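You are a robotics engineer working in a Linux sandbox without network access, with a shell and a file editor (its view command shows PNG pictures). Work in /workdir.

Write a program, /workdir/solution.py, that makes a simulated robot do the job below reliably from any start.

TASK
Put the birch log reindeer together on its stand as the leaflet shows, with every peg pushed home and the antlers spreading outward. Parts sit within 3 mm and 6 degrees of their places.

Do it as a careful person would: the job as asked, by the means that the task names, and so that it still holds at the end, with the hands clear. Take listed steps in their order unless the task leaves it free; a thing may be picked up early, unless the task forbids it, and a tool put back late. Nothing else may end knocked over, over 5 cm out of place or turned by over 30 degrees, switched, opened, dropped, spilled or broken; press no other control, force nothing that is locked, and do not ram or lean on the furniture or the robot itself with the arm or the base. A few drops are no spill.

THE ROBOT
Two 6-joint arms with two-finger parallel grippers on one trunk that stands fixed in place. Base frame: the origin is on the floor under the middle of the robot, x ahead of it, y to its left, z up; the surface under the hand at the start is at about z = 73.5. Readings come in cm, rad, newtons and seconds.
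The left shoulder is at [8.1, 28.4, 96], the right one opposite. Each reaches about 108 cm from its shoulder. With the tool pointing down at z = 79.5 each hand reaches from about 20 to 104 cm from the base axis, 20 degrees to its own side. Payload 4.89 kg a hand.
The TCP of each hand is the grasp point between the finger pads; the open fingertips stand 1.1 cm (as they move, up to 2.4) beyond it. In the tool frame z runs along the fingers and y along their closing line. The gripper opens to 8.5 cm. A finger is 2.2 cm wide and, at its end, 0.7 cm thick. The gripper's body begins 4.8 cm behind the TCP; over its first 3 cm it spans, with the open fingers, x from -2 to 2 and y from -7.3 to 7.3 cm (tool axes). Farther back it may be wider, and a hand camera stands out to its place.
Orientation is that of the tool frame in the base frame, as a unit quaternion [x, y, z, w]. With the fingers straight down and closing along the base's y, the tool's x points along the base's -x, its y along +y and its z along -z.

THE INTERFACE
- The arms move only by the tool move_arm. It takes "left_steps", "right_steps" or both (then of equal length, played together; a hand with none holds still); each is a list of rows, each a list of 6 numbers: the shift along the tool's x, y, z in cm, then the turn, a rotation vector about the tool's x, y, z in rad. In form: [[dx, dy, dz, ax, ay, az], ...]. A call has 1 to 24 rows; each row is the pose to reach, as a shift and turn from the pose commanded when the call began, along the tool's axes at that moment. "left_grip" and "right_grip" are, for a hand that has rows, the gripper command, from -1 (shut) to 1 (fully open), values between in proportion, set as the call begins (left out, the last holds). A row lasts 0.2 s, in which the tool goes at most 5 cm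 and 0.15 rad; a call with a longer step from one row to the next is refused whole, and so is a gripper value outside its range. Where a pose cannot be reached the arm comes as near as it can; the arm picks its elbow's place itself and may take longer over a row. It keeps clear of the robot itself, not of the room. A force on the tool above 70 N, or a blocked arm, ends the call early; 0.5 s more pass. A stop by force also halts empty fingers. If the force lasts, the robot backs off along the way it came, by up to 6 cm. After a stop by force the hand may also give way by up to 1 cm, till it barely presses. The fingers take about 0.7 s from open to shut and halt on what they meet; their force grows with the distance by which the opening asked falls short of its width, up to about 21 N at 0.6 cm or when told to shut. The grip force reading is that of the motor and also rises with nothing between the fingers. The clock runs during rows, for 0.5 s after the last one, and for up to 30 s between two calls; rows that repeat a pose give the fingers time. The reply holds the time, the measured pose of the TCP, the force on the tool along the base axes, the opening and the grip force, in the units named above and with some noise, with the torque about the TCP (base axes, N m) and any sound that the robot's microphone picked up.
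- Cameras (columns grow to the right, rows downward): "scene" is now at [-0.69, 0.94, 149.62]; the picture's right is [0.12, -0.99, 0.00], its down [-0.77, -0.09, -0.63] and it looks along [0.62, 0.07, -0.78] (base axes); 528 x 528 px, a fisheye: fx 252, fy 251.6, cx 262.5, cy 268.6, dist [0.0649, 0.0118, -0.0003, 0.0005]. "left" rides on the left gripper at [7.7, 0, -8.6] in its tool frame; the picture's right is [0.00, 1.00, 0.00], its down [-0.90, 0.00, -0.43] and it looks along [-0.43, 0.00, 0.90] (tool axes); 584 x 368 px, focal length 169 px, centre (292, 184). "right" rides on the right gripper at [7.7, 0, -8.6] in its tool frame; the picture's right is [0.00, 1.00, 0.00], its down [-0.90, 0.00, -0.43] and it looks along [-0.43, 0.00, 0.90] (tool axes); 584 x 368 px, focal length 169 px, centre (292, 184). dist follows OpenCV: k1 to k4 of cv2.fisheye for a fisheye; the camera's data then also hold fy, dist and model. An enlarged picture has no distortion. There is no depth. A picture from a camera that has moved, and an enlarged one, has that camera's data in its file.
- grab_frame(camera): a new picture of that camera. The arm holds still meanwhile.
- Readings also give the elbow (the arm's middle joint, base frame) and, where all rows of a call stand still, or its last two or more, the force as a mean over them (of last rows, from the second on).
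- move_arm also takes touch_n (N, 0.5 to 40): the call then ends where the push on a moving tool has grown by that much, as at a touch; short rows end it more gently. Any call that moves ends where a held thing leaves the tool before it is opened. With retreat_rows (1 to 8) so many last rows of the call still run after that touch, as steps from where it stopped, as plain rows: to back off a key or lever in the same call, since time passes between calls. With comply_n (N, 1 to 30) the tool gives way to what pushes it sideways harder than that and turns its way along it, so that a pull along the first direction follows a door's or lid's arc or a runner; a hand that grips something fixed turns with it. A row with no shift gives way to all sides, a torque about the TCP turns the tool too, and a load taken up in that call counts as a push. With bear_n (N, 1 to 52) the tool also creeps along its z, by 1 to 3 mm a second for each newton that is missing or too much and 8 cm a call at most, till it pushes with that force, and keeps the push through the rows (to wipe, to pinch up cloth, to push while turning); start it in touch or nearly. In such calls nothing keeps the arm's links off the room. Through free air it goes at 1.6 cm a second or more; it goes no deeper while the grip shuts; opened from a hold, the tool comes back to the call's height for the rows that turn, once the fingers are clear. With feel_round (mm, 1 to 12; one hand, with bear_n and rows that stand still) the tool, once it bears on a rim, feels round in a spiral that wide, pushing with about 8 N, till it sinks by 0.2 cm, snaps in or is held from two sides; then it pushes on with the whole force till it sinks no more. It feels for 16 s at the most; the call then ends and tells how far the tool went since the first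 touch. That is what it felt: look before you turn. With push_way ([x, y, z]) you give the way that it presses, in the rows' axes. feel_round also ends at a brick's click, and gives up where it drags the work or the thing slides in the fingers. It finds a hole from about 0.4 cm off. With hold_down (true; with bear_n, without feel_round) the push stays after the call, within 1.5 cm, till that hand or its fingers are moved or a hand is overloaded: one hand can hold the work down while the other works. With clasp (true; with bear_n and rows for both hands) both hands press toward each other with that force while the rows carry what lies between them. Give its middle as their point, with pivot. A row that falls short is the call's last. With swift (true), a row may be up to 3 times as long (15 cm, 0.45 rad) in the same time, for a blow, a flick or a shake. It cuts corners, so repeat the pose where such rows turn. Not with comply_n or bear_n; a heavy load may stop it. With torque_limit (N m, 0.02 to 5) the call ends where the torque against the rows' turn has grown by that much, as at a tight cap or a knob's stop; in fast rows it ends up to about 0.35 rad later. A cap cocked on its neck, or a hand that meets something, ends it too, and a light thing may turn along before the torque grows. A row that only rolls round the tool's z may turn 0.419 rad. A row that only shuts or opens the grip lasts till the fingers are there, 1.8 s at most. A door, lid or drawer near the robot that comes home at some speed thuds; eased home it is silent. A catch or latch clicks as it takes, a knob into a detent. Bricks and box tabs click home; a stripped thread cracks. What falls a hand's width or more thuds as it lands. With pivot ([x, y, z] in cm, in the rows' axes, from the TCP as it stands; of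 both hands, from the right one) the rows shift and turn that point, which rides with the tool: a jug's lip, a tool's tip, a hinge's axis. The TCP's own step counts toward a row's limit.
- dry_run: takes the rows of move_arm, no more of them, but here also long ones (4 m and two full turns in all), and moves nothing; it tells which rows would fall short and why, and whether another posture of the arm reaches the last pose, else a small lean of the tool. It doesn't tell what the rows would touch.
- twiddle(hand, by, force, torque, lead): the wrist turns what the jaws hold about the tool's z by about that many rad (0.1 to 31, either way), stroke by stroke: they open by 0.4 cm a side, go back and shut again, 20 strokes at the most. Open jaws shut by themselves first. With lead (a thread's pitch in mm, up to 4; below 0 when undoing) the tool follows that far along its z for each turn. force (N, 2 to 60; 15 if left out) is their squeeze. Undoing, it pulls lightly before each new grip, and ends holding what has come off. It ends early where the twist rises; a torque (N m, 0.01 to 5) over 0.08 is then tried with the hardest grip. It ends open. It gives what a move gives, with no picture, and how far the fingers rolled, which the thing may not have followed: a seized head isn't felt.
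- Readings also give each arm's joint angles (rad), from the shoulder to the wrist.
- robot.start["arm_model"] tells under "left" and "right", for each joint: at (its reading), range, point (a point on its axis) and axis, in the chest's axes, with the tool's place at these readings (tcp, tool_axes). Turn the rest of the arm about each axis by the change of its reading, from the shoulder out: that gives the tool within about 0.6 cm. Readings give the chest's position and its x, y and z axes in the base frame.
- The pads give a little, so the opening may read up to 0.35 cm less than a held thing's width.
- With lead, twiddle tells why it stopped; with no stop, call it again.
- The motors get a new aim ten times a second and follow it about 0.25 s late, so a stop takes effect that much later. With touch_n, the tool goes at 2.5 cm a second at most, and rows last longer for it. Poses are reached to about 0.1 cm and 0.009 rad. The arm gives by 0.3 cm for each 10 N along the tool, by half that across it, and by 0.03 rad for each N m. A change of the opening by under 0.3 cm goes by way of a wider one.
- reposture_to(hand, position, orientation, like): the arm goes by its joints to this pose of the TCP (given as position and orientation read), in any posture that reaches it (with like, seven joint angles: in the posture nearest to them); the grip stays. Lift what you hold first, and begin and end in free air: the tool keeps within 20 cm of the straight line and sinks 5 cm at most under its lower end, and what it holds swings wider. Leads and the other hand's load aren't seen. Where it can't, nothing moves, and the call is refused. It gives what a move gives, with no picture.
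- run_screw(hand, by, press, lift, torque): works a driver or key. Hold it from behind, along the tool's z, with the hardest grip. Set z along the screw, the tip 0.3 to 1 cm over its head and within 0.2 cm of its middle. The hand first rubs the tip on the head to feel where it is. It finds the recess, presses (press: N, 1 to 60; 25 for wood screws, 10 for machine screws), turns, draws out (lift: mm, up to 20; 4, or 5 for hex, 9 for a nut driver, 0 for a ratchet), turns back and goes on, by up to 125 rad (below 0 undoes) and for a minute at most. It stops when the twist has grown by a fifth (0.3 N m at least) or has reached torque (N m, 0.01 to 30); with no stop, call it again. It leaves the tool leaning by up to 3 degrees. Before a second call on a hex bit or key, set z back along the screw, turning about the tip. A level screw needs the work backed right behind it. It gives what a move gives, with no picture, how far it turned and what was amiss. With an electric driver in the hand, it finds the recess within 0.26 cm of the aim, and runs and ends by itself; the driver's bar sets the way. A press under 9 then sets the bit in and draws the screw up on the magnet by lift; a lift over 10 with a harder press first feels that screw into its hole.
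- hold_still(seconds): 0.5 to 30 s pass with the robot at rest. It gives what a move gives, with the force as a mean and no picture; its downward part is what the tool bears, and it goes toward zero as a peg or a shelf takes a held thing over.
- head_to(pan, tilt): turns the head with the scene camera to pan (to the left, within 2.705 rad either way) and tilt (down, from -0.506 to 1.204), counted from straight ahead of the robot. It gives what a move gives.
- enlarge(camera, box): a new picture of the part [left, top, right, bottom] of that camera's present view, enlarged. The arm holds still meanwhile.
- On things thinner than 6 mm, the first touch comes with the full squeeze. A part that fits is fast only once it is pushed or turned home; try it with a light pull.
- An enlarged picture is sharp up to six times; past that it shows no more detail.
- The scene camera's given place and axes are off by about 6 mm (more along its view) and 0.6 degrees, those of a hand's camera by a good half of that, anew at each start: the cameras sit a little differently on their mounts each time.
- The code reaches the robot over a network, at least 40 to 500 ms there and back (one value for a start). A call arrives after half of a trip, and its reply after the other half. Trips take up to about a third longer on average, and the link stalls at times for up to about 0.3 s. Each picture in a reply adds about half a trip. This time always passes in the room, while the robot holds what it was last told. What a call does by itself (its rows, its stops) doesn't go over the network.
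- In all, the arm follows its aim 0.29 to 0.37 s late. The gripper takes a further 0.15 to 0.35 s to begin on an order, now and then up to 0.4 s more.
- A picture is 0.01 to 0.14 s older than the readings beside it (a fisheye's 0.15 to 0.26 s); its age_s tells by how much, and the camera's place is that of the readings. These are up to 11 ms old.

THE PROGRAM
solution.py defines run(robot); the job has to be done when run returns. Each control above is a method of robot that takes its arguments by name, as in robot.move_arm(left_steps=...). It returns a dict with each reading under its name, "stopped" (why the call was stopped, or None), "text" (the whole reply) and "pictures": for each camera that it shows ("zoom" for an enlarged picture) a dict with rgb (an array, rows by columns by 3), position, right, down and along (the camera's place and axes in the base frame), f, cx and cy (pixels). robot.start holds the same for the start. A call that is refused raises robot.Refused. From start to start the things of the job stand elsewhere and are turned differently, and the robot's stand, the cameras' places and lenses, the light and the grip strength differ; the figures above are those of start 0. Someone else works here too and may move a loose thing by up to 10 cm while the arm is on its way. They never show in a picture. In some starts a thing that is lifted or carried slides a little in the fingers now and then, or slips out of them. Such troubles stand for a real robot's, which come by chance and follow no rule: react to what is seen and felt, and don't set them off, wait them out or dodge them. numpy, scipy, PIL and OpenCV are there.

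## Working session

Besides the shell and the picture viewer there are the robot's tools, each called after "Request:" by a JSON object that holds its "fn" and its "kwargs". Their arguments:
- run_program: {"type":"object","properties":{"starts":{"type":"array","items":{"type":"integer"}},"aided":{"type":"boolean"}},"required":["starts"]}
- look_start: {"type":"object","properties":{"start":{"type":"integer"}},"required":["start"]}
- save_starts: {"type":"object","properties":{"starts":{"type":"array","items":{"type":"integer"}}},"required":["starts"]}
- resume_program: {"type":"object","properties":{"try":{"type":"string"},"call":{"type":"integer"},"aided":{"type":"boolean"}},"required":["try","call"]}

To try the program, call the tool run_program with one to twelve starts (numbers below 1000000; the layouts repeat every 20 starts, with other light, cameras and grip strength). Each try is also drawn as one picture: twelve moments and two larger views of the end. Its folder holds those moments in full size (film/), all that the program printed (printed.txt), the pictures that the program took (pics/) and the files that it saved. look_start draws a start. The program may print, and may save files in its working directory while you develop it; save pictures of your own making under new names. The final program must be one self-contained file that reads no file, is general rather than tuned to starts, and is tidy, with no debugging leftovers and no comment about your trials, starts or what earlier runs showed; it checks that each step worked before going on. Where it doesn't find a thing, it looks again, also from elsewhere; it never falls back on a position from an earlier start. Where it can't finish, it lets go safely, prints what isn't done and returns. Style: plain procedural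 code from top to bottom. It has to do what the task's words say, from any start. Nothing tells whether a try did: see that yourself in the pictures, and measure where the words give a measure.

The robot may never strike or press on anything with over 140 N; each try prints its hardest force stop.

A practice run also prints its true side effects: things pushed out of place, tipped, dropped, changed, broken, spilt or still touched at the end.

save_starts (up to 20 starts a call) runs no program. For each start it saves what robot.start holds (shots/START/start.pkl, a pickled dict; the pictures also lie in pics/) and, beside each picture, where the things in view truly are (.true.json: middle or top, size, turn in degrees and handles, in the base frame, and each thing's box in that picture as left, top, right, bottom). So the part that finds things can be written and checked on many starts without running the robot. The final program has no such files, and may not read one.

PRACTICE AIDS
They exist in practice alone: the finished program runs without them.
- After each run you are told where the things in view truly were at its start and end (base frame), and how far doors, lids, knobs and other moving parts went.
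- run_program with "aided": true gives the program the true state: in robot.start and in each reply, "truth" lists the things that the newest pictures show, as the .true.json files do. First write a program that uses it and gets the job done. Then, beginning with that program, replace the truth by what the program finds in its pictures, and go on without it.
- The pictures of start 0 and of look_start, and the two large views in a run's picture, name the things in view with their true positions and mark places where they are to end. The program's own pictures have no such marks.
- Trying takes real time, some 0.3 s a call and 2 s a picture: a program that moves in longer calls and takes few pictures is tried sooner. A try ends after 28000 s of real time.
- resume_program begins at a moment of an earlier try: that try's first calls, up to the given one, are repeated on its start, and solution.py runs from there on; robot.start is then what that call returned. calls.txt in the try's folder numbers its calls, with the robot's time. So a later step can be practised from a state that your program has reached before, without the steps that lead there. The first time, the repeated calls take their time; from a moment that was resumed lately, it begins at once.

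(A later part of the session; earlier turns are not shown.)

Request:
{"fn": "run_program", "kwargs": {"starts": [200,201,202,203,204,205,206,207,208,209,210,211]}}

```text
start 200: the program ran to its end; ended at 1052 s after 719 calls; force stops 0; side effects: none; picture: runs/046_start200/film.png
truly, at the start (base frame, cm): birch leg middle [49.5, -7.5, 79.0], turned -90.0 degrees; birch leg middle [49.5, -12.5, 79.0], turned -90.0 degrees; birch leg middle [49.5, -17.5, 79.0], turned -90.0 degrees; birch leg middle [49.5, -22.5, 79.0], turned -90.0 degrees; birch log body middle [55.7, 41.9, 77.4], turned 66.0 degrees; reindeer neck middle [30.6, -27.6, 76.6], turned 95.0 degrees; birch log head middle [46.3, 27.2, 76.0], turned 121.0 degrees; antler middle [33.4, -15.5, 78.3], turned 90.0 degrees; antler middle [37.7, -20.5, 78.3], turned -90.0 degrees; reindeer nose middle [35.6, 41.2, 76.7], turned 90.0 degrees; leaflet middle [67.9, 10.0, 87.7], turned -90.0 degrees; reindeer project board middle [49.3, 10.0, 75.6], turned -90.0 degrees; oval log stand middle [42.6, 10.0, 75.4], turned -90.0 degrees
truly, at the end (base frame, cm): birch leg middle [43.7, 14.0, 79.4], turned -91.0 degrees; birch leg middle [43.7, 6.0, 79.4], turned -87.0 degrees; birch leg middle [41.4, 14.0, 79.4], turned -90.0 degrees; birch leg middle [41.4, 6.0, 79.4], turned -88.0 degrees; birch log body middle [42.6, 9.6, 85.4], turned -90.0 degrees; reindeer neck middle [42.6, 14.2, 87.8], turned 180.0 degrees; birch log head middle [42.7, 14.7, 90.6], turned -91.0 degrees; antler middle [39.8, 13.2, 94.8], turned 89.0 degrees; antler middle [45.5, 13.0, 94.8], turned -91.0 degrees; reindeer nose middle [42.7, 17.9, 90.3], turned 98.0 degrees
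Setback: there is no free way for the left hand.
Setback: there is no free way for the left hand.
Setback: there is no free way for the left hand.
The reindeer is complete.

start 201: the program ran to its end; ended at 746 s after 495 calls; force stops 0; side effects: none; picture: runs/046_start201/film.png
truly, at the start (base frame, cm): birch leg middle [49.5, -17.5, 79.0], turned -90.0 degrees; birch leg middle [49.5, -22.5, 79.0], turned -90.0 degrees; birch leg middle [49.5, -27.5, 79.0], turned -90.0 degrees; birch leg middle [49.5, -32.5, 79.0], turned -90.0 degrees; birch log body middle [46.2, 32.3, 77.4], turned -156.0 degrees; reindeer neck middle [28.4, -29.2, 76.6], turned 141.0 degrees; birch log head middle [51.8, 16.6, 76.0], turned -16.0 degrees; antler middle [33.4, -25.5, 78.3], turned 90.0 degrees; antler middle [37.7, -30.5, 78.3], turned -90.0 degrees; reindeer nose middle [35.6, 31.2, 76.7], turned 90.0 degrees; leaflet middle [67.9, 0.0, 87.7], turned -90.0 degrees; oval log stand middle [42.5, 0.0, 75.4], turned -90.0 degrees; reindeer project board middle [49.3, 0.0, 75.6], turned -90.0 degrees
truly, at the end (base frame, cm): birch leg middle [43.7, 4.0, 79.4], turned -90.0 degrees; birch leg middle [43.7, -4.0, 79.4], turned -89.0 degrees; birch leg middle [41.4, 4.0, 79.4], turned -88.0 degrees; birch leg middle [41.4, -4.0, 79.4], turned -88.0 degrees; birch log body middle [42.5, -0.4, 85.4], turned -90.0 degrees; reindeer neck middle [42.6, 4.2, 87.8], turned -180.0 degrees; birch log head middle [42.6, 4.7, 90.6], turned -90.0 degrees; antler middle [39.7, 3.1, 94.8], turned 90.0 degrees; antler middle [45.4, 3.2, 94.8], turned -90.0 degrees; reindeer nose middle [42.6, 7.9, 90.3], turned 161.0 degrees
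The reindeer is complete.

start 202: the program ran to its end; ended at 777 s after 613 calls; force stops 0; side effects: none; picture: runs/046_start202/film.png
truly, at the start (base frame, cm): birch leg middle [54.5, -22.5, 79.0], turned -90.0 degrees; birch leg middle [54.5, -27.5, 79.0], turned -90.0 degrees; birch leg middle [54.5, -32.5, 79.0], turned -90.0 degrees; birch leg middle [54.5, -37.5, 79.0], turned -90.0 degrees; birch log body middle [40.6, 37.0, 77.4], turned 52.0 degrees; reindeer neck middle [44.8, -23.8, 76.6], turned -21.0 degrees; birch log head middle [34.4, -8.9, 76.0], turned -5.0 degrees; antler middle [38.4, -30.5, 78.3], turned 90.0 degrees; antler middle [42.7, -35.5, 78.3], turned -90.0 degrees; reindeer nose middle [40.6, 26.2, 76.7], turned 90.0 degrees; leaflet middle [72.9, -5.0, 87.7], turned -90.0 degrees; oval log stand middle [47.5, -5.0, 75.4], turned -90.0 degrees; reindeer project board middle [54.3, -5.0, 75.6], turned -90.0 degrees; big lime striped ribbon spool middle [84.8, -64.0, 76.8], turned -90.0 degrees
truly, at the end (base frame, cm): birch leg middle [48.7, -1.0, 79.4], turned -88.0 degrees; birch leg middle [48.7, -9.0, 79.4], turned -88.0 degrees; birch leg middle [46.4, -1.0, 79.4], turned -88.0 degrees; birch leg middle [46.4, -9.0, 79.4], turned -88.0 degrees; birch log body middle [47.6, -5.4, 85.4], turned -90.0 degrees; reindeer neck middle [47.6, -0.7, 87.8], turned 0.0 degrees; birch log head middle [47.6, -0.3, 90.6], turned -89.0 degrees; antler middle [44.7, -1.9, 94.8], turned 91.0 degrees; antler middle [50.4, -1.8, 94.8], turned -89.0 degrees; reindeer nose middle [47.5, 3.0, 90.3], turned 161.0 degrees
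Setback: the body has left the fingers.
The reindeer is complete.

start 203: the program ran to its end; ended at 703 s after 556 calls; force stops 0; side effects: none; picture: runs/046_start203/film.png
truly, at the start (base frame, cm): birch leg middle [54.6, -22.5, 79.0], turned -90.0 degrees; birch leg middle [54.6, -27.5, 79.0], turned -90.0 degrees; birch leg middle [54.6, -32.5, 79.0], turned -90.0 degrees; birch leg middle [54.6, -37.5, 79.0], turned -90.0 degrees; birch log body middle [31.9, 29.4, 77.4], turned 106.0 degrees; reindeer neck middle [60.5, -42.8, 76.6], turned -151.0 degrees; birch log head middle [29.7, 15.6, 76.0], turned 153.0 degrees; antler middle [38.4, -30.5, 78.3], turned 90.0 degrees; antler middle [42.7, -35.5, 78.3], turned -90.0 degrees; reindeer nose middle [40.5, 26.2, 76.7], turned 90.0 degrees; leaflet middle [72.9, -5.0, 87.7], turned -90.0 degrees; oval log stand middle [47.5, -5.0, 75.4], turned -90.0 degrees; reindeer project board middle [54.3, -5.0, 75.6], turned -90.0 degrees
truly, at the end (base frame, cm): birch leg middle [48.8, -1.0, 79.4], turned -91.0 degrees; birch leg middle [48.7, -9.0, 79.4], turned -92.0 degrees; birch leg middle [46.4, -1.0, 79.4], turned -92.0 degrees; birch leg middle [46.4, -9.0, 79.4], turned -88.0 degrees; birch log body middle [47.6, -5.3, 85.4], turned -91.0 degrees; reindeer neck middle [47.6, -0.7, 87.8], turned -91.0 degrees; birch log head middle [47.6, -0.2, 90.6], turned -91.0 degrees; antler middle [44.7, -1.8, 94.8], turned 89.0 degrees; antler middle [50.4, -1.8, 94.8], turned -91.0 degrees; reindeer nose middle [47.7, 3.0, 90.3], turned 161.0 degrees
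Setback: the body has moved.
The reindeer is complete.

start 204: the program ran to its end; ended at 580 s after 472 calls; force stops 0; side effects: none; picture: runs/046_start204/film.png
truly, at the start (base frame, cm): birch leg middle [49.5, -12.5, 79.0], turned -90.0 degrees; birch leg middle [49.5, -17.5, 79.0], turned -90.0 degrees; birch leg middle [49.5, -22.5, 79.0], turned -90.0 degrees; birch leg middle [49.5, -27.5, 79.0], turned -90.0 degrees; birch log body middle [46.2, 40.4, 77.4], turned -91.0 degrees; reindeer neck middle [59.0, -29.6, 76.6], turned 179.0 degrees; birch log head middle [27.5, 17.9, 76.0], turned -164.0 degrees; antler middle [33.4, -20.5, 78.3], turned 90.0 degrees; antler middle [37.7, -25.5, 78.3], turned -90.0 degrees; leaflet middle [67.9, 5.0, 87.7], turned -90.0 degrees; big lime striped ribbon spool middle [79.8, -54.0, 76.8], turned -90.0 degrees; reindeer project board middle [49.3, 5.0, 75.6], turned -90.0 degrees; oval log stand middle [42.6, 5.0, 75.4], turned -90.0 degrees
truly, at the end (base frame, cm): birch leg middle [43.7, 9.0, 79.4], turned -91.0 degrees; birch leg middle [43.7, 1.0, 79.4], turned -90.0 degrees; birch leg middle [41.4, 9.0, 79.4], turned -91.0 degrees; birch leg middle [41.4, 1.0, 79.4], turned -90.0 degrees; birch log body middle [42.6, 4.6, 85.4], turned -90.0 degrees; reindeer neck middle [42.6, 9.2, 87.8], turned 180.0 degrees; birch log head middle [42.6, 9.7, 90.6], turned -91.0 degrees; antler middle [39.7, 8.1, 94.8], turned 89.0 degrees; antler middle [45.4, 8.0, 94.8], turned -91.0 degrees; reindeer nose middle [42.6, 12.9, 90.3], turned 126.0 degrees
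The reindeer is complete.

start 205: the program ran to its end; ended at 755 s after 506 calls; force stops 0; side effects: none; picture: runs/046_start205/film.png
truly, at the start (base frame, cm): birch leg middle [54.5, -12.5, 79.0], turned -90.0 degrees; birch leg middle [54.5, -17.5, 79.0], turned -90.0 degrees; birch leg middle [54.5, -22.5, 79.0], turned -90.0 degrees; birch leg middle [54.5, -27.5, 79.0], turned -90.0 degrees; birch log body middle [52.0, 24.9, 77.4], turned -14.0 degrees; reindeer neck middle [43.9, -8.3, 76.6], turned 91.0 degrees; birch log head middle [35.8, -6.2, 76.0], turned 28.0 degrees; antler middle [38.4, -20.5, 78.3], turned 90.0 degrees; antler middle [42.7, -25.5, 78.3], turned -90.0 degrees; reindeer nose middle [40.6, 36.2, 76.7], turned 90.0 degrees; leaflet middle [72.9, 5.0, 87.7], turned -90.0 degrees; oval log stand middle [47.6, 5.0, 75.4], turned -90.0 degrees; reindeer project board middle [54.3, 5.0, 75.6], turned -90.0 degrees
truly, at the end (base frame, cm): birch leg middle [48.7, 9.0, 79.4], turned -90.0 degrees; birch leg middle [48.7, 1.0, 79.4], turned -89.0 degrees; birch leg middle [46.4, 9.0, 79.4], turned -81.0 degrees; birch leg middle [46.4, 1.0, 79.4], turned -87.0 degrees; birch log body middle [47.6, 4.5, 85.4], turned -90.0 degrees; reindeer neck middle [47.5, 9.2, 87.8], turned 90.0 degrees; birch log head middle [47.5, 9.7, 90.6], turned -90.0 degrees; antler middle [44.6, 8.1, 94.8], turned 90.0 degrees; antler middle [50.3, 8.1, 94.8], turned -90.0 degrees; reindeer nose middle [47.5, 12.9, 90.3], turned 60.0 degrees
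The reindeer is complete.

start 206: the program ran to its end; ended at 765 s after 533 calls; force stops 0; side effects: none; picture: runs/046_start206/film.png
truly, at the start (base frame, cm): birch leg middle [49.6, -12.5, 79.0], turned -90.0 degrees; birch leg middle [49.6, -17.5, 79.0], turned -90.0 degrees; birch leg middle [49.6, -22.5, 79.0], turned -90.0 degrees; birch leg middle [49.6, -27.5, 79.0], turned -90.0 degrees; birch log body middle [53.1, 34.6, 77.4], turned 121.0 degrees; reindeer neck middle [31.0, 17.9, 76.6], turned 127.0 degrees; birch log head middle [28.3, -3.9, 76.0], turned 166.0 degrees; antler middle [33.4, -20.5, 78.3], turned 90.0 degrees; antler middle [37.7, -25.5, 78.3], turned -90.0 degrees; reindeer nose middle [35.5, 36.2, 76.7], turned 90.0 degrees; leaflet middle [67.9, 5.0, 87.7], turned -90.0 degrees; reindeer project board middle [49.3, 5.0, 75.6], turned -90.0 degrees; oval log stand middle [42.5, 5.0, 75.4], turned -90.0 degrees; big lime striped ribbon spool middle [79.8, -54.0, 76.8], turned -90.0 degrees
truly, at the end (base frame, cm): birch leg middle [43.7, 9.0, 79.4], turned -90.0 degrees; birch leg middle [43.6, 1.0, 79.4], turned -91.0 degrees; birch leg middle [41.3, 9.0, 79.4], turned -91.0 degrees; birch leg middle [41.3, 1.0, 79.4], turned -91.0 degrees; birch log body middle [42.5, 4.6, 85.4], turned -90.0 degrees; reindeer neck middle [42.5, 9.3, 87.8], turned 1.0 degrees; birch log head middle [42.5, 9.8, 90.6], turned -89.0 degrees; antler middle [39.7, 8.1, 94.8], turned 91.0 degrees; antler middle [45.4, 8.2, 94.8], turned -89.0 degrees; reindeer nose middle [42.4, 13.0, 90.3], turned 111.0 degrees
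The reindeer is complete.

start 207: the program ran to its end; ended at 941 s after 635 calls; force stops 0; side effects: none; picture: runs/046_start207/film.png
truly, at the start (base frame, cm): birch leg middle [49.6, -7.5, 79.0], turned -90.0 degrees; birch leg middle [49.6, -12.5, 79.0], turned -90.0 degrees; birch leg middle [49.6, -17.5, 79.0], turned -90.0 degrees; birch leg middle [49.6, -22.5, 79.0], turned -90.0 degrees; birch log body middle [54.1, 39.4, 77.4], turned 118.0 degrees; reindeer neck middle [51.0, -27.1, 76.6], turned -80.0 degrees; birch log head middle [38.3, 34.0, 76.0], turned 86.0 degrees; antler middle [33.4, -15.5, 78.3], turned 90.0 degrees; antler middle [37.7, -20.5, 78.3], turned -90.0 degrees; reindeer nose middle [35.5, 41.2, 76.7], turned 90.0 degrees; leaflet middle [67.9, 10.0, 87.7], turned -90.0 degrees; reindeer project board middle [49.3, 10.0, 75.6], turned -90.0 degrees; oval log stand middle [42.5, 10.0, 75.4], turned -90.0 degrees
truly, at the end (base frame, cm): birch leg middle [43.7, 14.0, 79.4], turned -90.0 degrees; birch leg middle [43.7, 6.0, 79.4], turned 69.0 degrees; birch leg middle [41.4, 14.0, 79.4], turned -88.0 degrees; birch leg middle [41.4, 6.0, 79.4], turned -89.0 degrees; birch log body middle [42.6, 9.6, 85.4], turned -90.0 degrees; reindeer neck middle [42.6, 14.2, 87.8], turned -180.0 degrees; birch log head middle [42.5, 14.7, 90.6], turned -90.0 degrees; antler middle [39.7, 13.1, 94.8], turned 90.0 degrees; antler middle [45.4, 13.1, 94.8], turned -90.0 degrees; reindeer nose middle [42.5, 17.9, 90.3], turned 161.0 degrees
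Setback: the leg 2 has left the fingers.
Setback: the neck has left the fingers.
Setback: the neck has moved.
The reindeer is complete.

start 208: the program ran to its end; ended at 641 s after 562 calls; force stops 0; side effects: none; picture: runs/046_start208/film.png
truly, at the start (base frame, cm): birch leg middle [49.5, -12.5, 79.0], turned -90.0 degrees; birch leg middle [49.5, -17.5, 79.0], turned -90.0 degrees; birch leg middle [49.5, -22.5, 79.0], turned -90.0 degrees; birch leg middle [49.5, -27.5, 79.0], turned -90.0 degrees; birch log body middle [35.5, 25.0, 77.4], turned -65.0 degrees; reindeer neck middle [27.0, -13.2, 76.6], turned 124.0 degrees; birch log head middle [29.3, 7.2, 76.0], turned -15.0 degrees; antler middle [33.4, -20.5, 78.3], turned 90.0 degrees; antler middle [37.7, -25.5, 78.3], turned -90.0 degrees; reindeer nose middle [35.6, 36.2, 76.7], turned 90.0 degrees; leaflet middle [67.9, 5.0, 87.7], turned -90.0 degrees; oval log stand middle [42.6, 5.0, 75.4], turned -90.0 degrees; reindeer project board middle [49.3, 5.0, 75.6], turned -90.0 degrees
truly, at the end (base frame, cm): birch leg middle [43.7, 9.0, 79.4], turned -89.0 degrees; birch leg middle [43.7, 1.0, 79.4], turned -87.0 degrees; birch leg middle [41.4, 9.0, 79.4], turned -90.0 degrees; birch leg middle [41.3, 1.0, 79.4], turned -90.0 degrees; birch log body middle [42.5, 4.7, 85.4], turned -90.0 degrees; reindeer neck middle [42.5, 9.3, 87.8], turned -180.0 degrees; birch log head middle [42.5, 9.8, 90.6], turned -90.0 degrees; antler middle [39.7, 8.2, 94.8], turned 90.0 degrees; antler middle [45.4, 8.2, 94.8], turned -90.0 degrees; reindeer nose middle [42.5, 13.0, 90.3], turned 139.0 degrees
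The reindeer is complete.

start 209: the program ran to its end; ended at 586 s after 497 calls; force stops 0; side effects: none; picture: runs/046_start209/film.png
truly, at the start (base frame, cm): birch leg middle [49.5, -17.5, 79.0], turned -90.0 degrees; birch leg middle [49.5, -22.5, 79.0], turned -90.0 degrees; birch leg middle [49.5, -27.5, 79.0], turned -90.0 degrees; birch leg middle [49.5, -32.5, 79.0], turned -90.0 degrees; birch log body middle [54.8, 30.6, 77.4], turned -33.0 degrees; reindeer neck middle [45.8, -21.2, 76.6], turned 88.0 degrees; birch log head middle [26.4, -2.5, 76.0], turned 67.0 degrees; antler middle [33.4, -25.5, 78.3], turned 90.0 degrees; antler middle [37.7, -30.5, 78.3], turned -90.0 degrees; reindeer nose middle [35.6, 31.2, 76.7], turned 90.0 degrees; leaflet middle [67.9, 0.0, 87.7], turned -90.0 degrees; reindeer project board middle [49.3, 0.0, 75.6], turned -90.0 degrees; big lime striped ribbon spool middle [79.8, -59.0, 76.8], turned -90.0 degrees; oval log stand middle [42.5, 0.0, 75.4], turned -90.0 degrees
truly, at the end (base frame, cm): birch leg middle [43.8, 4.0, 79.4], turned -93.0 degrees; birch leg middle [43.7, -4.0, 79.4], turned -88.0 degrees; birch leg middle [41.4, 4.0, 79.4], turned -90.0 degrees; birch leg middle [41.4, -4.0, 79.4], turned -89.0 degrees; birch log body middle [42.6, -0.4, 85.4], turned -90.0 degrees; reindeer neck middle [42.5, 4.2, 87.8], turned 90.0 degrees; birch log head middle [42.5, 4.7, 90.6], turned -90.0 degrees; antler middle [39.7, 3.1, 94.8], turned 90.0 degrees; antler middle [45.4, 3.1, 94.8], turned -90.0 degrees; reindeer nose middle [42.6, 8.0, 90.3], turned 19.0 degrees
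The reindeer is complete.

start 210: the program ran to its end; ended at 591 s after 496 calls; force stops 0; side effects: none; picture: runs/046_start210/film.png
truly, at the start (base frame, cm): birch leg middle [49.5, -7.5, 79.0], turned -90.0 degrees; birch leg middle [49.5, -12.5, 79.0], turned -90.0 degrees; birch leg middle [49.5, -17.5, 79.0], turned -90.0 degrees; birch leg middle [49.5, -22.5, 79.0], turned -90.0 degrees; birch log body middle [48.4, 42.1, 77.4], turned 153.0 degrees; reindeer neck middle [39.8, -16.1, 76.6], turned 8.0 degrees; birch log head middle [32.2, 6.9, 76.0], turned 84.0 degrees; antler middle [33.4, -15.5, 78.3], turned 90.0 degrees; antler middle [37.7, -20.5, 78.3], turned -90.0 degrees; leaflet middle [67.9, 10.0, 87.7], turned -90.0 degrees; big lime striped ribbon spool middle [79.8, -49.0, 76.8], turned -90.0 degrees; reindeer project board middle [49.3, 10.0, 75.6], turned -90.0 degrees; oval log stand middle [42.6, 10.0, 75.4], turned -90.0 degrees
truly, at the end (base frame, cm): birch leg middle [43.7, 14.0, 79.4], turned -90.0 degrees; birch leg middle [43.7, 6.0, 79.4], turned -89.0 degrees; birch leg middle [41.4, 14.0, 79.4], turned -88.0 degrees; birch leg middle [41.4, 6.0, 79.4], turned -91.0 degrees; birch log body middle [42.6, 9.6, 85.4], turned -90.0 degrees; reindeer neck middle [42.6, 14.3, 87.8], turned 90.0 degrees; birch log head middle [42.6, 14.8, 90.6], turned -90.0 degrees; antler middle [39.8, 13.1, 94.8], turned 90.0 degrees; antler middle [45.5, 13.2, 94.8], turned -90.0 degrees; reindeer nose middle [42.6, 18.0, 90.3], turned 44.0 degrees
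The reindeer is complete.

start 211: the program ran to its end; ended at 689 s after 513 calls; force stops 0; side effects: none; picture: runs/046_start211/film.png
truly, at the start (base frame, cm): birch leg middle [54.5, -22.5, 79.0], turned -90.0 degrees; birch leg middle [54.5, -27.5, 79.0], turned -90.0 degrees; birch leg middle [54.5, -32.5, 79.0], turned -90.0 degrees; birch leg middle [54.5, -37.5, 79.0], turned -90.0 degrees; birch log body middle [52.6, 9.8, 77.4], turned 163.0 degrees; reindeer neck middle [42.4, -43.2, 76.6], turned 98.0 degrees; birch log head middle [30.4, 23.9, 76.0], turned 88.0 degrees; antler middle [38.4, -30.5, 78.3], turned 90.0 degrees; antler middle [42.7, -35.5, 78.3], turned -90.0 degrees; reindeer nose middle [40.6, 26.2, 76.7], turned 90.0 degrees; leaflet middle [72.9, -5.0, 87.7], turned -90.0 degrees; oval log stand middle [47.5, -5.0, 75.4], turned -90.0 degrees; reindeer project board middle [54.3, -5.0, 75.6], turned -90.0 degrees
truly, at the end (base frame, cm): birch leg middle [48.7, -1.0, 79.4], turned -89.0 degrees; birch leg middle [48.7, -9.0, 79.4], turned -91.0 degrees; birch leg middle [46.4, -1.0, 79.4], turned -136.0 degrees; birch leg middle [46.4, -9.0, 79.4], turned -90.0 degrees; birch log body middle [47.5, -5.4, 85.4], turned -90.0 degrees; reindeer neck middle [47.5, -0.8, 87.8], turned 179.0 degrees; birch log head middle [47.5, -0.3, 90.6], turned -91.0 degrees; antler middle [44.6, -1.9, 94.8], turned 89.0 degrees; antler middle [50.3, -2.0, 94.8], turned -91.0 degrees; reindeer nose middle [47.5, 2.9, 90.3], turned 150.0 degrees
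Setback: the neck has moved.
The reindeer is complete.
```

View /workdir/runs/046_start200/film.png

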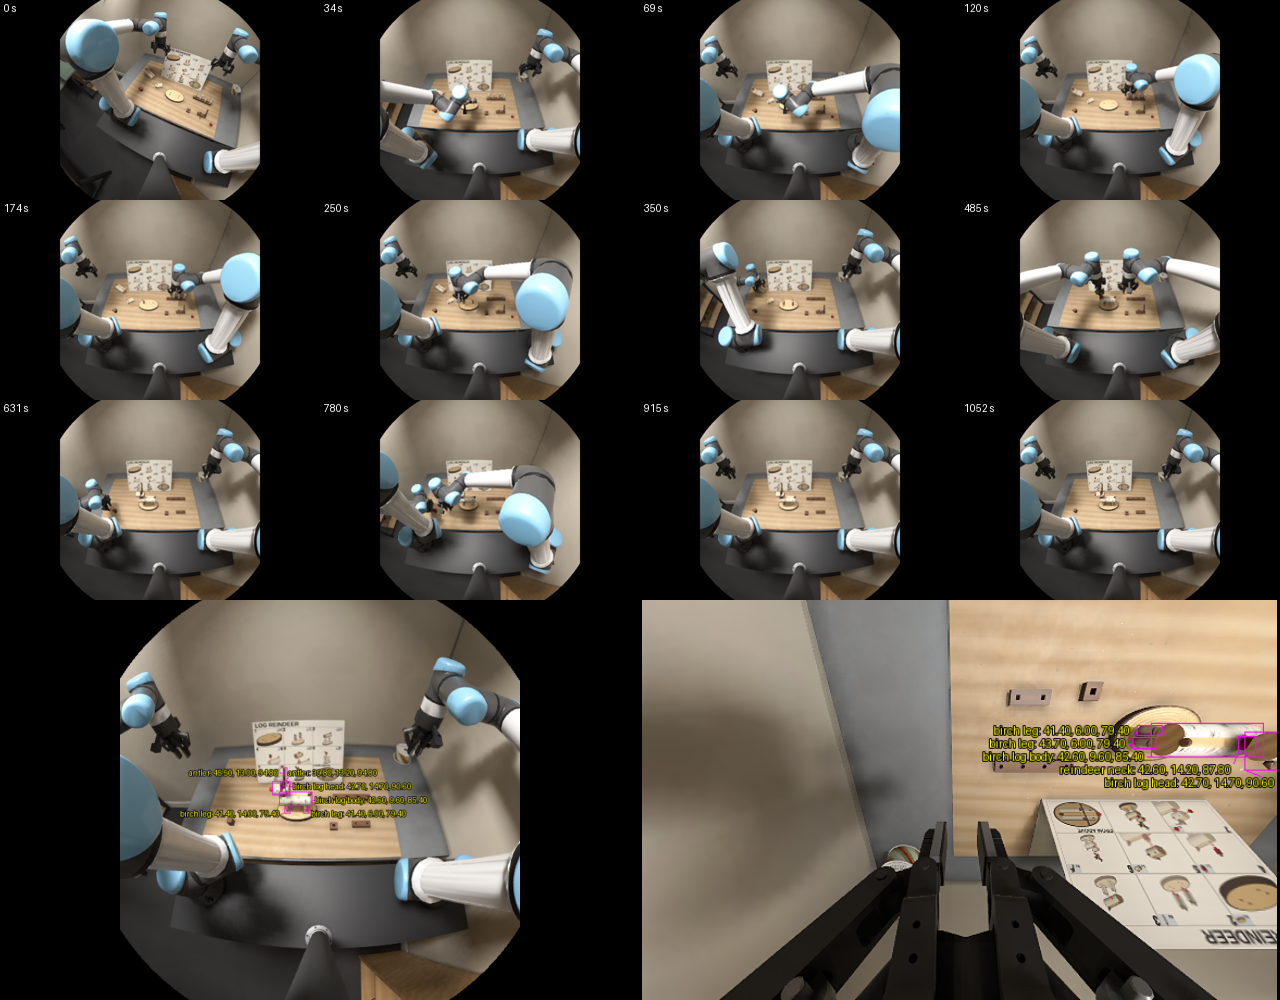

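View /workdir/runs/046_start207/film.png

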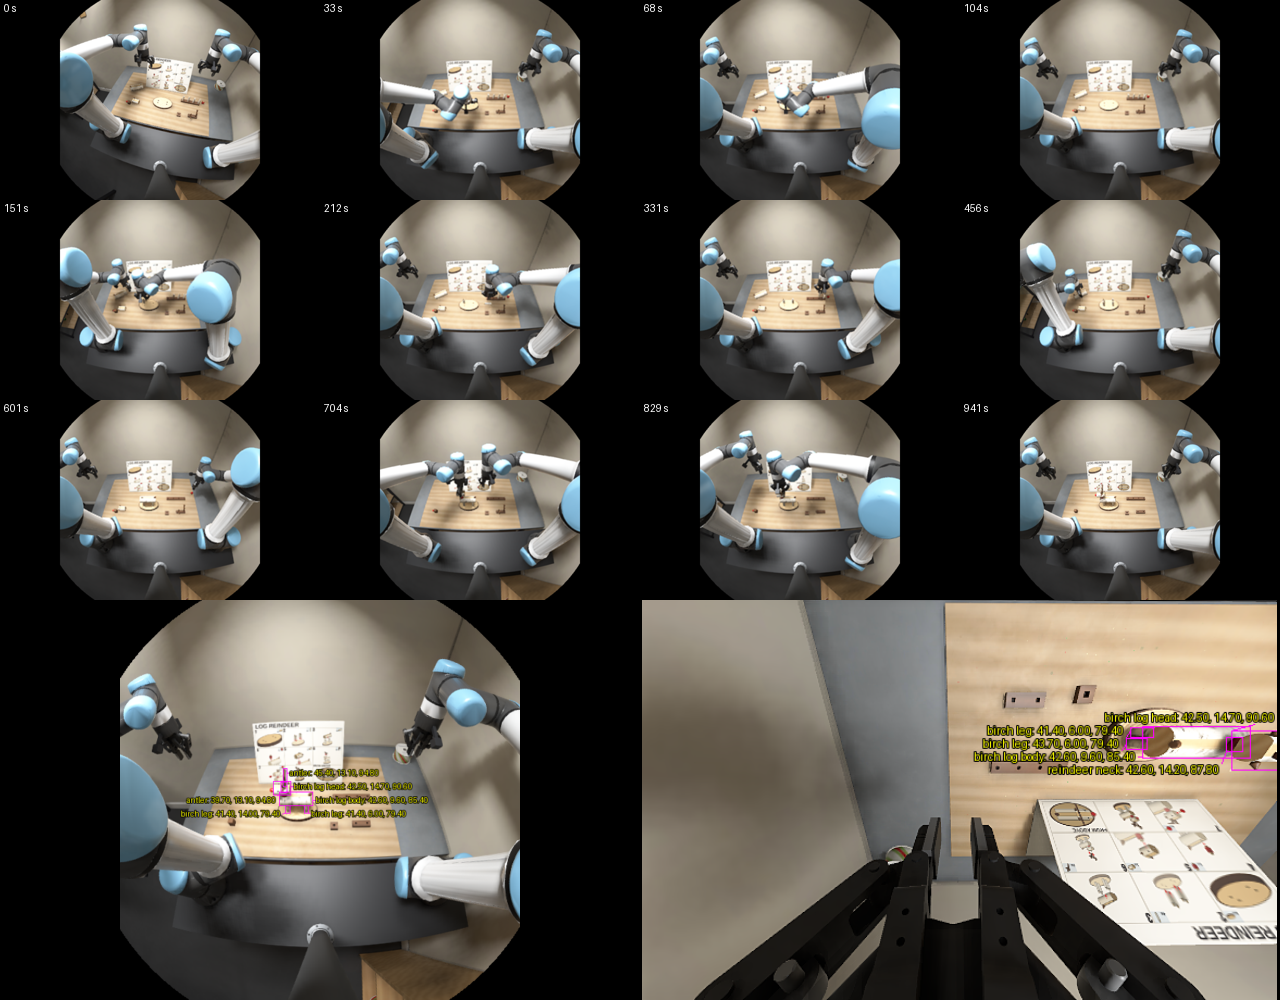

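```bash
cd /workdir && cp -r src src_046 && cp solution.py solution_046.py && wc -l src/*.py && cat src/70_run.py
```

```text
  221 src/10_geometry.py
  195 src/20_parts.py
  217 src/30_vision.py
  338 src/40_arms.py
  345 src/50_looking.py
  509 src/60_handling.py
  160 src/70_run.py
 1985 total


# ---------------------------------------------------------------- the job

MOST_TRIES = 20
MOST_REPEATS = 5


def new_job(robot):
    """All that is known and done so far."""
    sorts = kit()
    steps = {name: SimpleNamespace(sort=sort, host=host, seat=seat, home=home)
             for name, sort, host, seat, home in leaflet_steps()}
    return SimpleNamespace(
        robot=robot, reading=robot.start, settled=None, grippers={},
        arms={hand: read_arm(robot.start, hand) for hand in HANDS},
        mounts={hand: shift(*CAMERA_PLACE) @ CAMERA_AXES for hand in HANDS}, head=None, head_error=np.eye(4),
        steps=steps, kinds={**sorts, **{name: sorts[step.sort] for name, step in steps.items()}},
        poses={}, held=None, mounted=[], fallen=set(), barred=[], shaken=False)


def survey(job):
    """Finds all things on the board and calibrates the hand cameras."""
    for tries_left in (2, 1, 0):
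        try:
            for hand in HANDS:
                slide(job, hand, placed_at(tool_pose(job, hand), [*tool_pose(job, hand)[:2, 3], 110]), 3.0)
                park(job, hand)
            find_fixtures(job)
            calibrate(job)
            measure_fixtures(job)
            break
        except Trouble as trouble:
            if not tries_left:
                raise
            print(f"Setback: {trouble}.")
    job.poses.update({name: home_of(job, name) for name, step in job.steps.items() if step.home is not None})
    find_loose_parts(job)


def tick_off(job, name):
    """Notes that a part is home. After the last one the whole work is to be looked over."""
    job.mounted.append(name)
    job.shaken = len(job.mounted) == len(job.steps)


def mount(job, name, view):
    """Takes a part, pushes it home and checks that it stays there. One that lies badly is only turned over."""
    plan = approach(job, name, seat_of(job, name) @ job.kinds[name].alike)
    if not plan:
        return turn_over(job, name, view)
    pick(job, name, plan, view)
    job.shaken = True
    push_home(job, seat_of(job, name), job.steps[name].host)
    let_go(job)
    if not sits_right(job, name):
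        job.fallen.add(name)
        raise Trouble(f"the {name} does not sit right")
    tick_off(job, name)


def is_home(job, name):
    """Looks at a part's place from both sides and tells whether it sits right there."""
    seat = seat_of(job, name)
    watch(job, "left", seat, [(job.kinds[name].form, seat)], [])
    watch(job, "right", seat, [(job.kinds[name].form, seat)], [], eye_of(job, "left"))
    return sits_right(job, name)


def inspect(job):
    """Looks the reindeer over from the top down. A part that carries one which is home is home too."""
    borne, legs = set(), [name for name, step in job.steps.items() if step.sort == "leg"]
    for name in reversed([name for name in job.steps if name in job.mounted]):
        if name in borne or is_home(job, name):
            borne.update(legs if name == "body" else [job.steps[name].host])
        else:
            print(f"The {name} is no longer home.")
            job.mounted.remove(name)
            job.fallen.add(name)
    job.shaken = False


def square_head(job):
    """Closes the fingers gently on the head if the play of the pegs has let it turn or point to one side."""
    square = planned_pose(job, "head")
    if apart(job.poses["head"], square)[1] < 3 and abs((inverse(square) @ job.poses["nose"])[1, 3]) < 0.2:
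        return
    job.poses["head"] = square
    plan = approach(job, "head", square[None])
    if not plan:
        return
    job.shaken = True
    if not slide(job, plan.hand, square @ plan.grasp, touch_n=3):
        settle_at(job, plan.hand, square @ plan.grasp)
        set_opening(job, plan.hand, plan.width - 0.2)
        set_opening(job, plan.hand, plan.wide)
    slide(job, plan.hand, square @ plan.grasp @ shift(z=-5), touch_n=5)


def lies_on_work(job, name):
    """Whether a part touches what is mounted, so that this cannot be looked over before it is taken off."""
    return room_between([body_of(job, name)], [body_of(job, other) for other in job.mounted]) < 0.5


def recover(job):
    """Frees the hands after a setback and sees where the stand and the loose parts are now."""
    try:
        if job.held:
            put_back(job)
        withdraw(job)
        follow_stand(job)
        find_loose_parts(job)
    except Trouble as trouble:
        print(f"After that, {trouble}.")


def assemble(job):
    """Mounts the parts in the leaflet's order, and looks the work over after a setback and at the end."""
    furthest, tries, setbacks = 0, 0, []
    while job.shaken or len(job.mounted) < len(job.steps):
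        furthest, tries = (len(job.mounted), 1) if len(job.mounted) > furthest else (furthest, tries + 1)
        if tries > MOST_TRIES or setbacks and setbacks.count(setbacks[-1]) > MOST_REPEATS:
            raise Trouble("the work does not get any further")
        name = next((name for name in job.steps if name not in job.mounted), None)
        try:
            view = name and close_in_on(job, name)
            if name and is_in(job, name, seat_of(job, name)) and is_home(job, name):
                tick_off(job, name)
            elif not job.shaken:
                mount(job, name, view)
            elif name and lies_on_work(job, name):
                turn_over(job, name, view)
            else:
                inspect(job)
                if len(job.mounted) == len(job.steps) and tries < 4:
                    square_head(job)
        except Trouble as trouble:
            print(f"Setback: {trouble}.")
            setbacks.append((name, str(trouble)))
            recover(job)


def run(robot):
    job = new_job(robot)
    try:
        survey(job)
        assemble(job)
    except Trouble as trouble:
        print(f"Stopping: {trouble}.")
    try:
        withdraw(job)
    except Trouble as trouble:
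        print(f"The hands are not both parked: {trouble}.")
    missing = [name for name in job.steps if name not in job.mounted]
    if missing:
        print(f"Not mounted: {', '.join(missing)}.")
    elif job.shaken:
        print("All parts are mounted, but the last look over them is not done.")
    else:
        print("The reindeer is complete.")
```

```bash
cd /workdir && cat runs/046_start200/printed.txt; ls runs/046_start200; sed -n 520,719p runs/046_start200/calls.txt | cut -c1-150 | grep -v "grab_frame\|enlarge" | head -150
```

```text
Setback: there is no free way for the left hand.
Setback: there is no free way for the left hand.
Setback: there is no free way for the left hand.
The reindeer is complete.
calls.txt
film
film.png
pics
printed.txt
solution.py
521 779.9 s move_arm
522 781.2 s hold_still
525 784.3 s move_arm
526 785.6 s hold_still
529 788.1 s move_arm
530 791.6 s move_arm
531 794.3 s move_arm
532 794.7 s dry_run
533 798.1 s move_arm
534 798.6 s dry_run
535 803.6 s move_arm
536 806.4 s move_arm
538 807.3 s dry_run
539 810.1 s move_arm
540 811.4 s hold_still
542 812.3 s dry_run
543 814.7 s move_arm
544 815.1 s dry_run
545 817.7 s move_arm
546 819.0 s hold_still
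549 820.6 s dry_run
550 822.0 s move_arm
551 822.4 s dry_run
552 824.0 s move_arm
553 825.3 s hold_still
556 826.8 s dry_run
557 829.8 s move_arm
558 830.1 s dry_run
559 832.3 s move_arm
560 833.6 s hold_still
562 836.0 s move_arm
563 836.3 s dry_run
564 839.1 s move_arm
565 840.4 s hold_still
567 844.1 s move_arm
568 845.4 s hold_still
570 847.7 s move_arm
571 850.5 s move_arm
572 852.6 s move_arm
573 853.0 s dry_run
574 856.4 s move_arm
575 856.9 s dry_run
576 861.5 s move_arm
577 862.8 s hold_still
580 864.9 s dry_run
581 868.9 s move_arm
582 869.2 s dry_run
583 869.6 s dry_run
584 869.9 s dry_run
585 870.3 s dry_run
586 870.7 s dry_run
587 873.2 s move_arm
588 874.5 s hold_still
591 877.9 s move_arm
592 879.1 s move_arm
593 880.3 s move_arm
594 881.5 s move_arm
595 883.7 s move_arm
596 885.0 s hold_still
599 888.1 s move_arm
600 889.4 s hold_still
603 892.9 s move_arm
604 894.2 s hold_still
607 896.8 s move_arm
608 900.2 s move_arm
609 903.0 s move_arm
610 903.3 s dry_run
611 906.7 s move_arm
612 907.2 s dry_run
613 912.2 s move_arm
614 915.0 s move_arm
616 916.0 s dry_run
617 918.8 s move_arm
618 920.0 s hold_still
620 920.9 s dry_run
621 923.3 s move_arm
622 923.7 s dry_run
623 926.3 s move_arm
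624 927.6 s hold_still
627 929.3 s dry_run
628 930.7 s move_arm
629 931.1 s dry_run
630 932.7 s move_arm
631 934.0 s hold_still
634 935.5 s dry_run
635 938.5 s move_arm
636 938.8 s dry_run
637 941.0 s move_arm
638 942.3 s hold_still
640 944.4 s move_arm
641 944.8 s dry_run
642 947.5 s move_arm
643 948.8 s hold_still
645 952.6 s move_arm
646 953.9 s hold_still
648 956.0 s move_arm
649 958.8 s move_arm
650 960.8 s move_arm
651 961.2 s dry_run
652 964.6 s move_arm
653 965.1 s dry_run
654 969.7 s move_arm
655 971.0 s hold_still
658 973.5 s move_arm
659 974.8 s hold_still
662 978.0 s move_arm
663 979.2 s move_arm
664 980.3 s move_arm
665 982.5 s move_arm
666 983.8 s hold_still
669 987.0 s move_arm
670 988.3 s hold_still
673 991.4 s move_arm
674 992.6 s move_arm
675 993.8 s move_arm
676 996.0 s move_arm
677 997.3 s hold_still
680 1000.9 s move_arm
681 1002.2 s hold_still
684 1005.4 s move_arm
685 1006.7 s hold_still
688 1009.5 s move_arm
689 1010.7 s move_arm
690 1014.1 s move_arm
691 1015.4 s hold_still
694 1017.0 s dry_run
695 1019.4 s move_arm
696 1019.7 s dry_run
697 1021.3 s move_arm
698 1022.6 s hold_still
701 1024.1 s dry_run
702 1025.7 s move_arm
703 1026.1 s dry_run
704 1031.1 s move_arm
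705 1034.7 s move_arm
706 1036.0 s hold_still
709 1037.7 s dry_run
710 1039.3 s move_arm
711 1039.7 s dry_run
712 1041.9 s move_arm
713 1043.2 s hold_still
716 1044.7 s dry_run
717 1047.2 s move_arm
718 1047.6 s dry_run
719 1052.2 s move_arm
```

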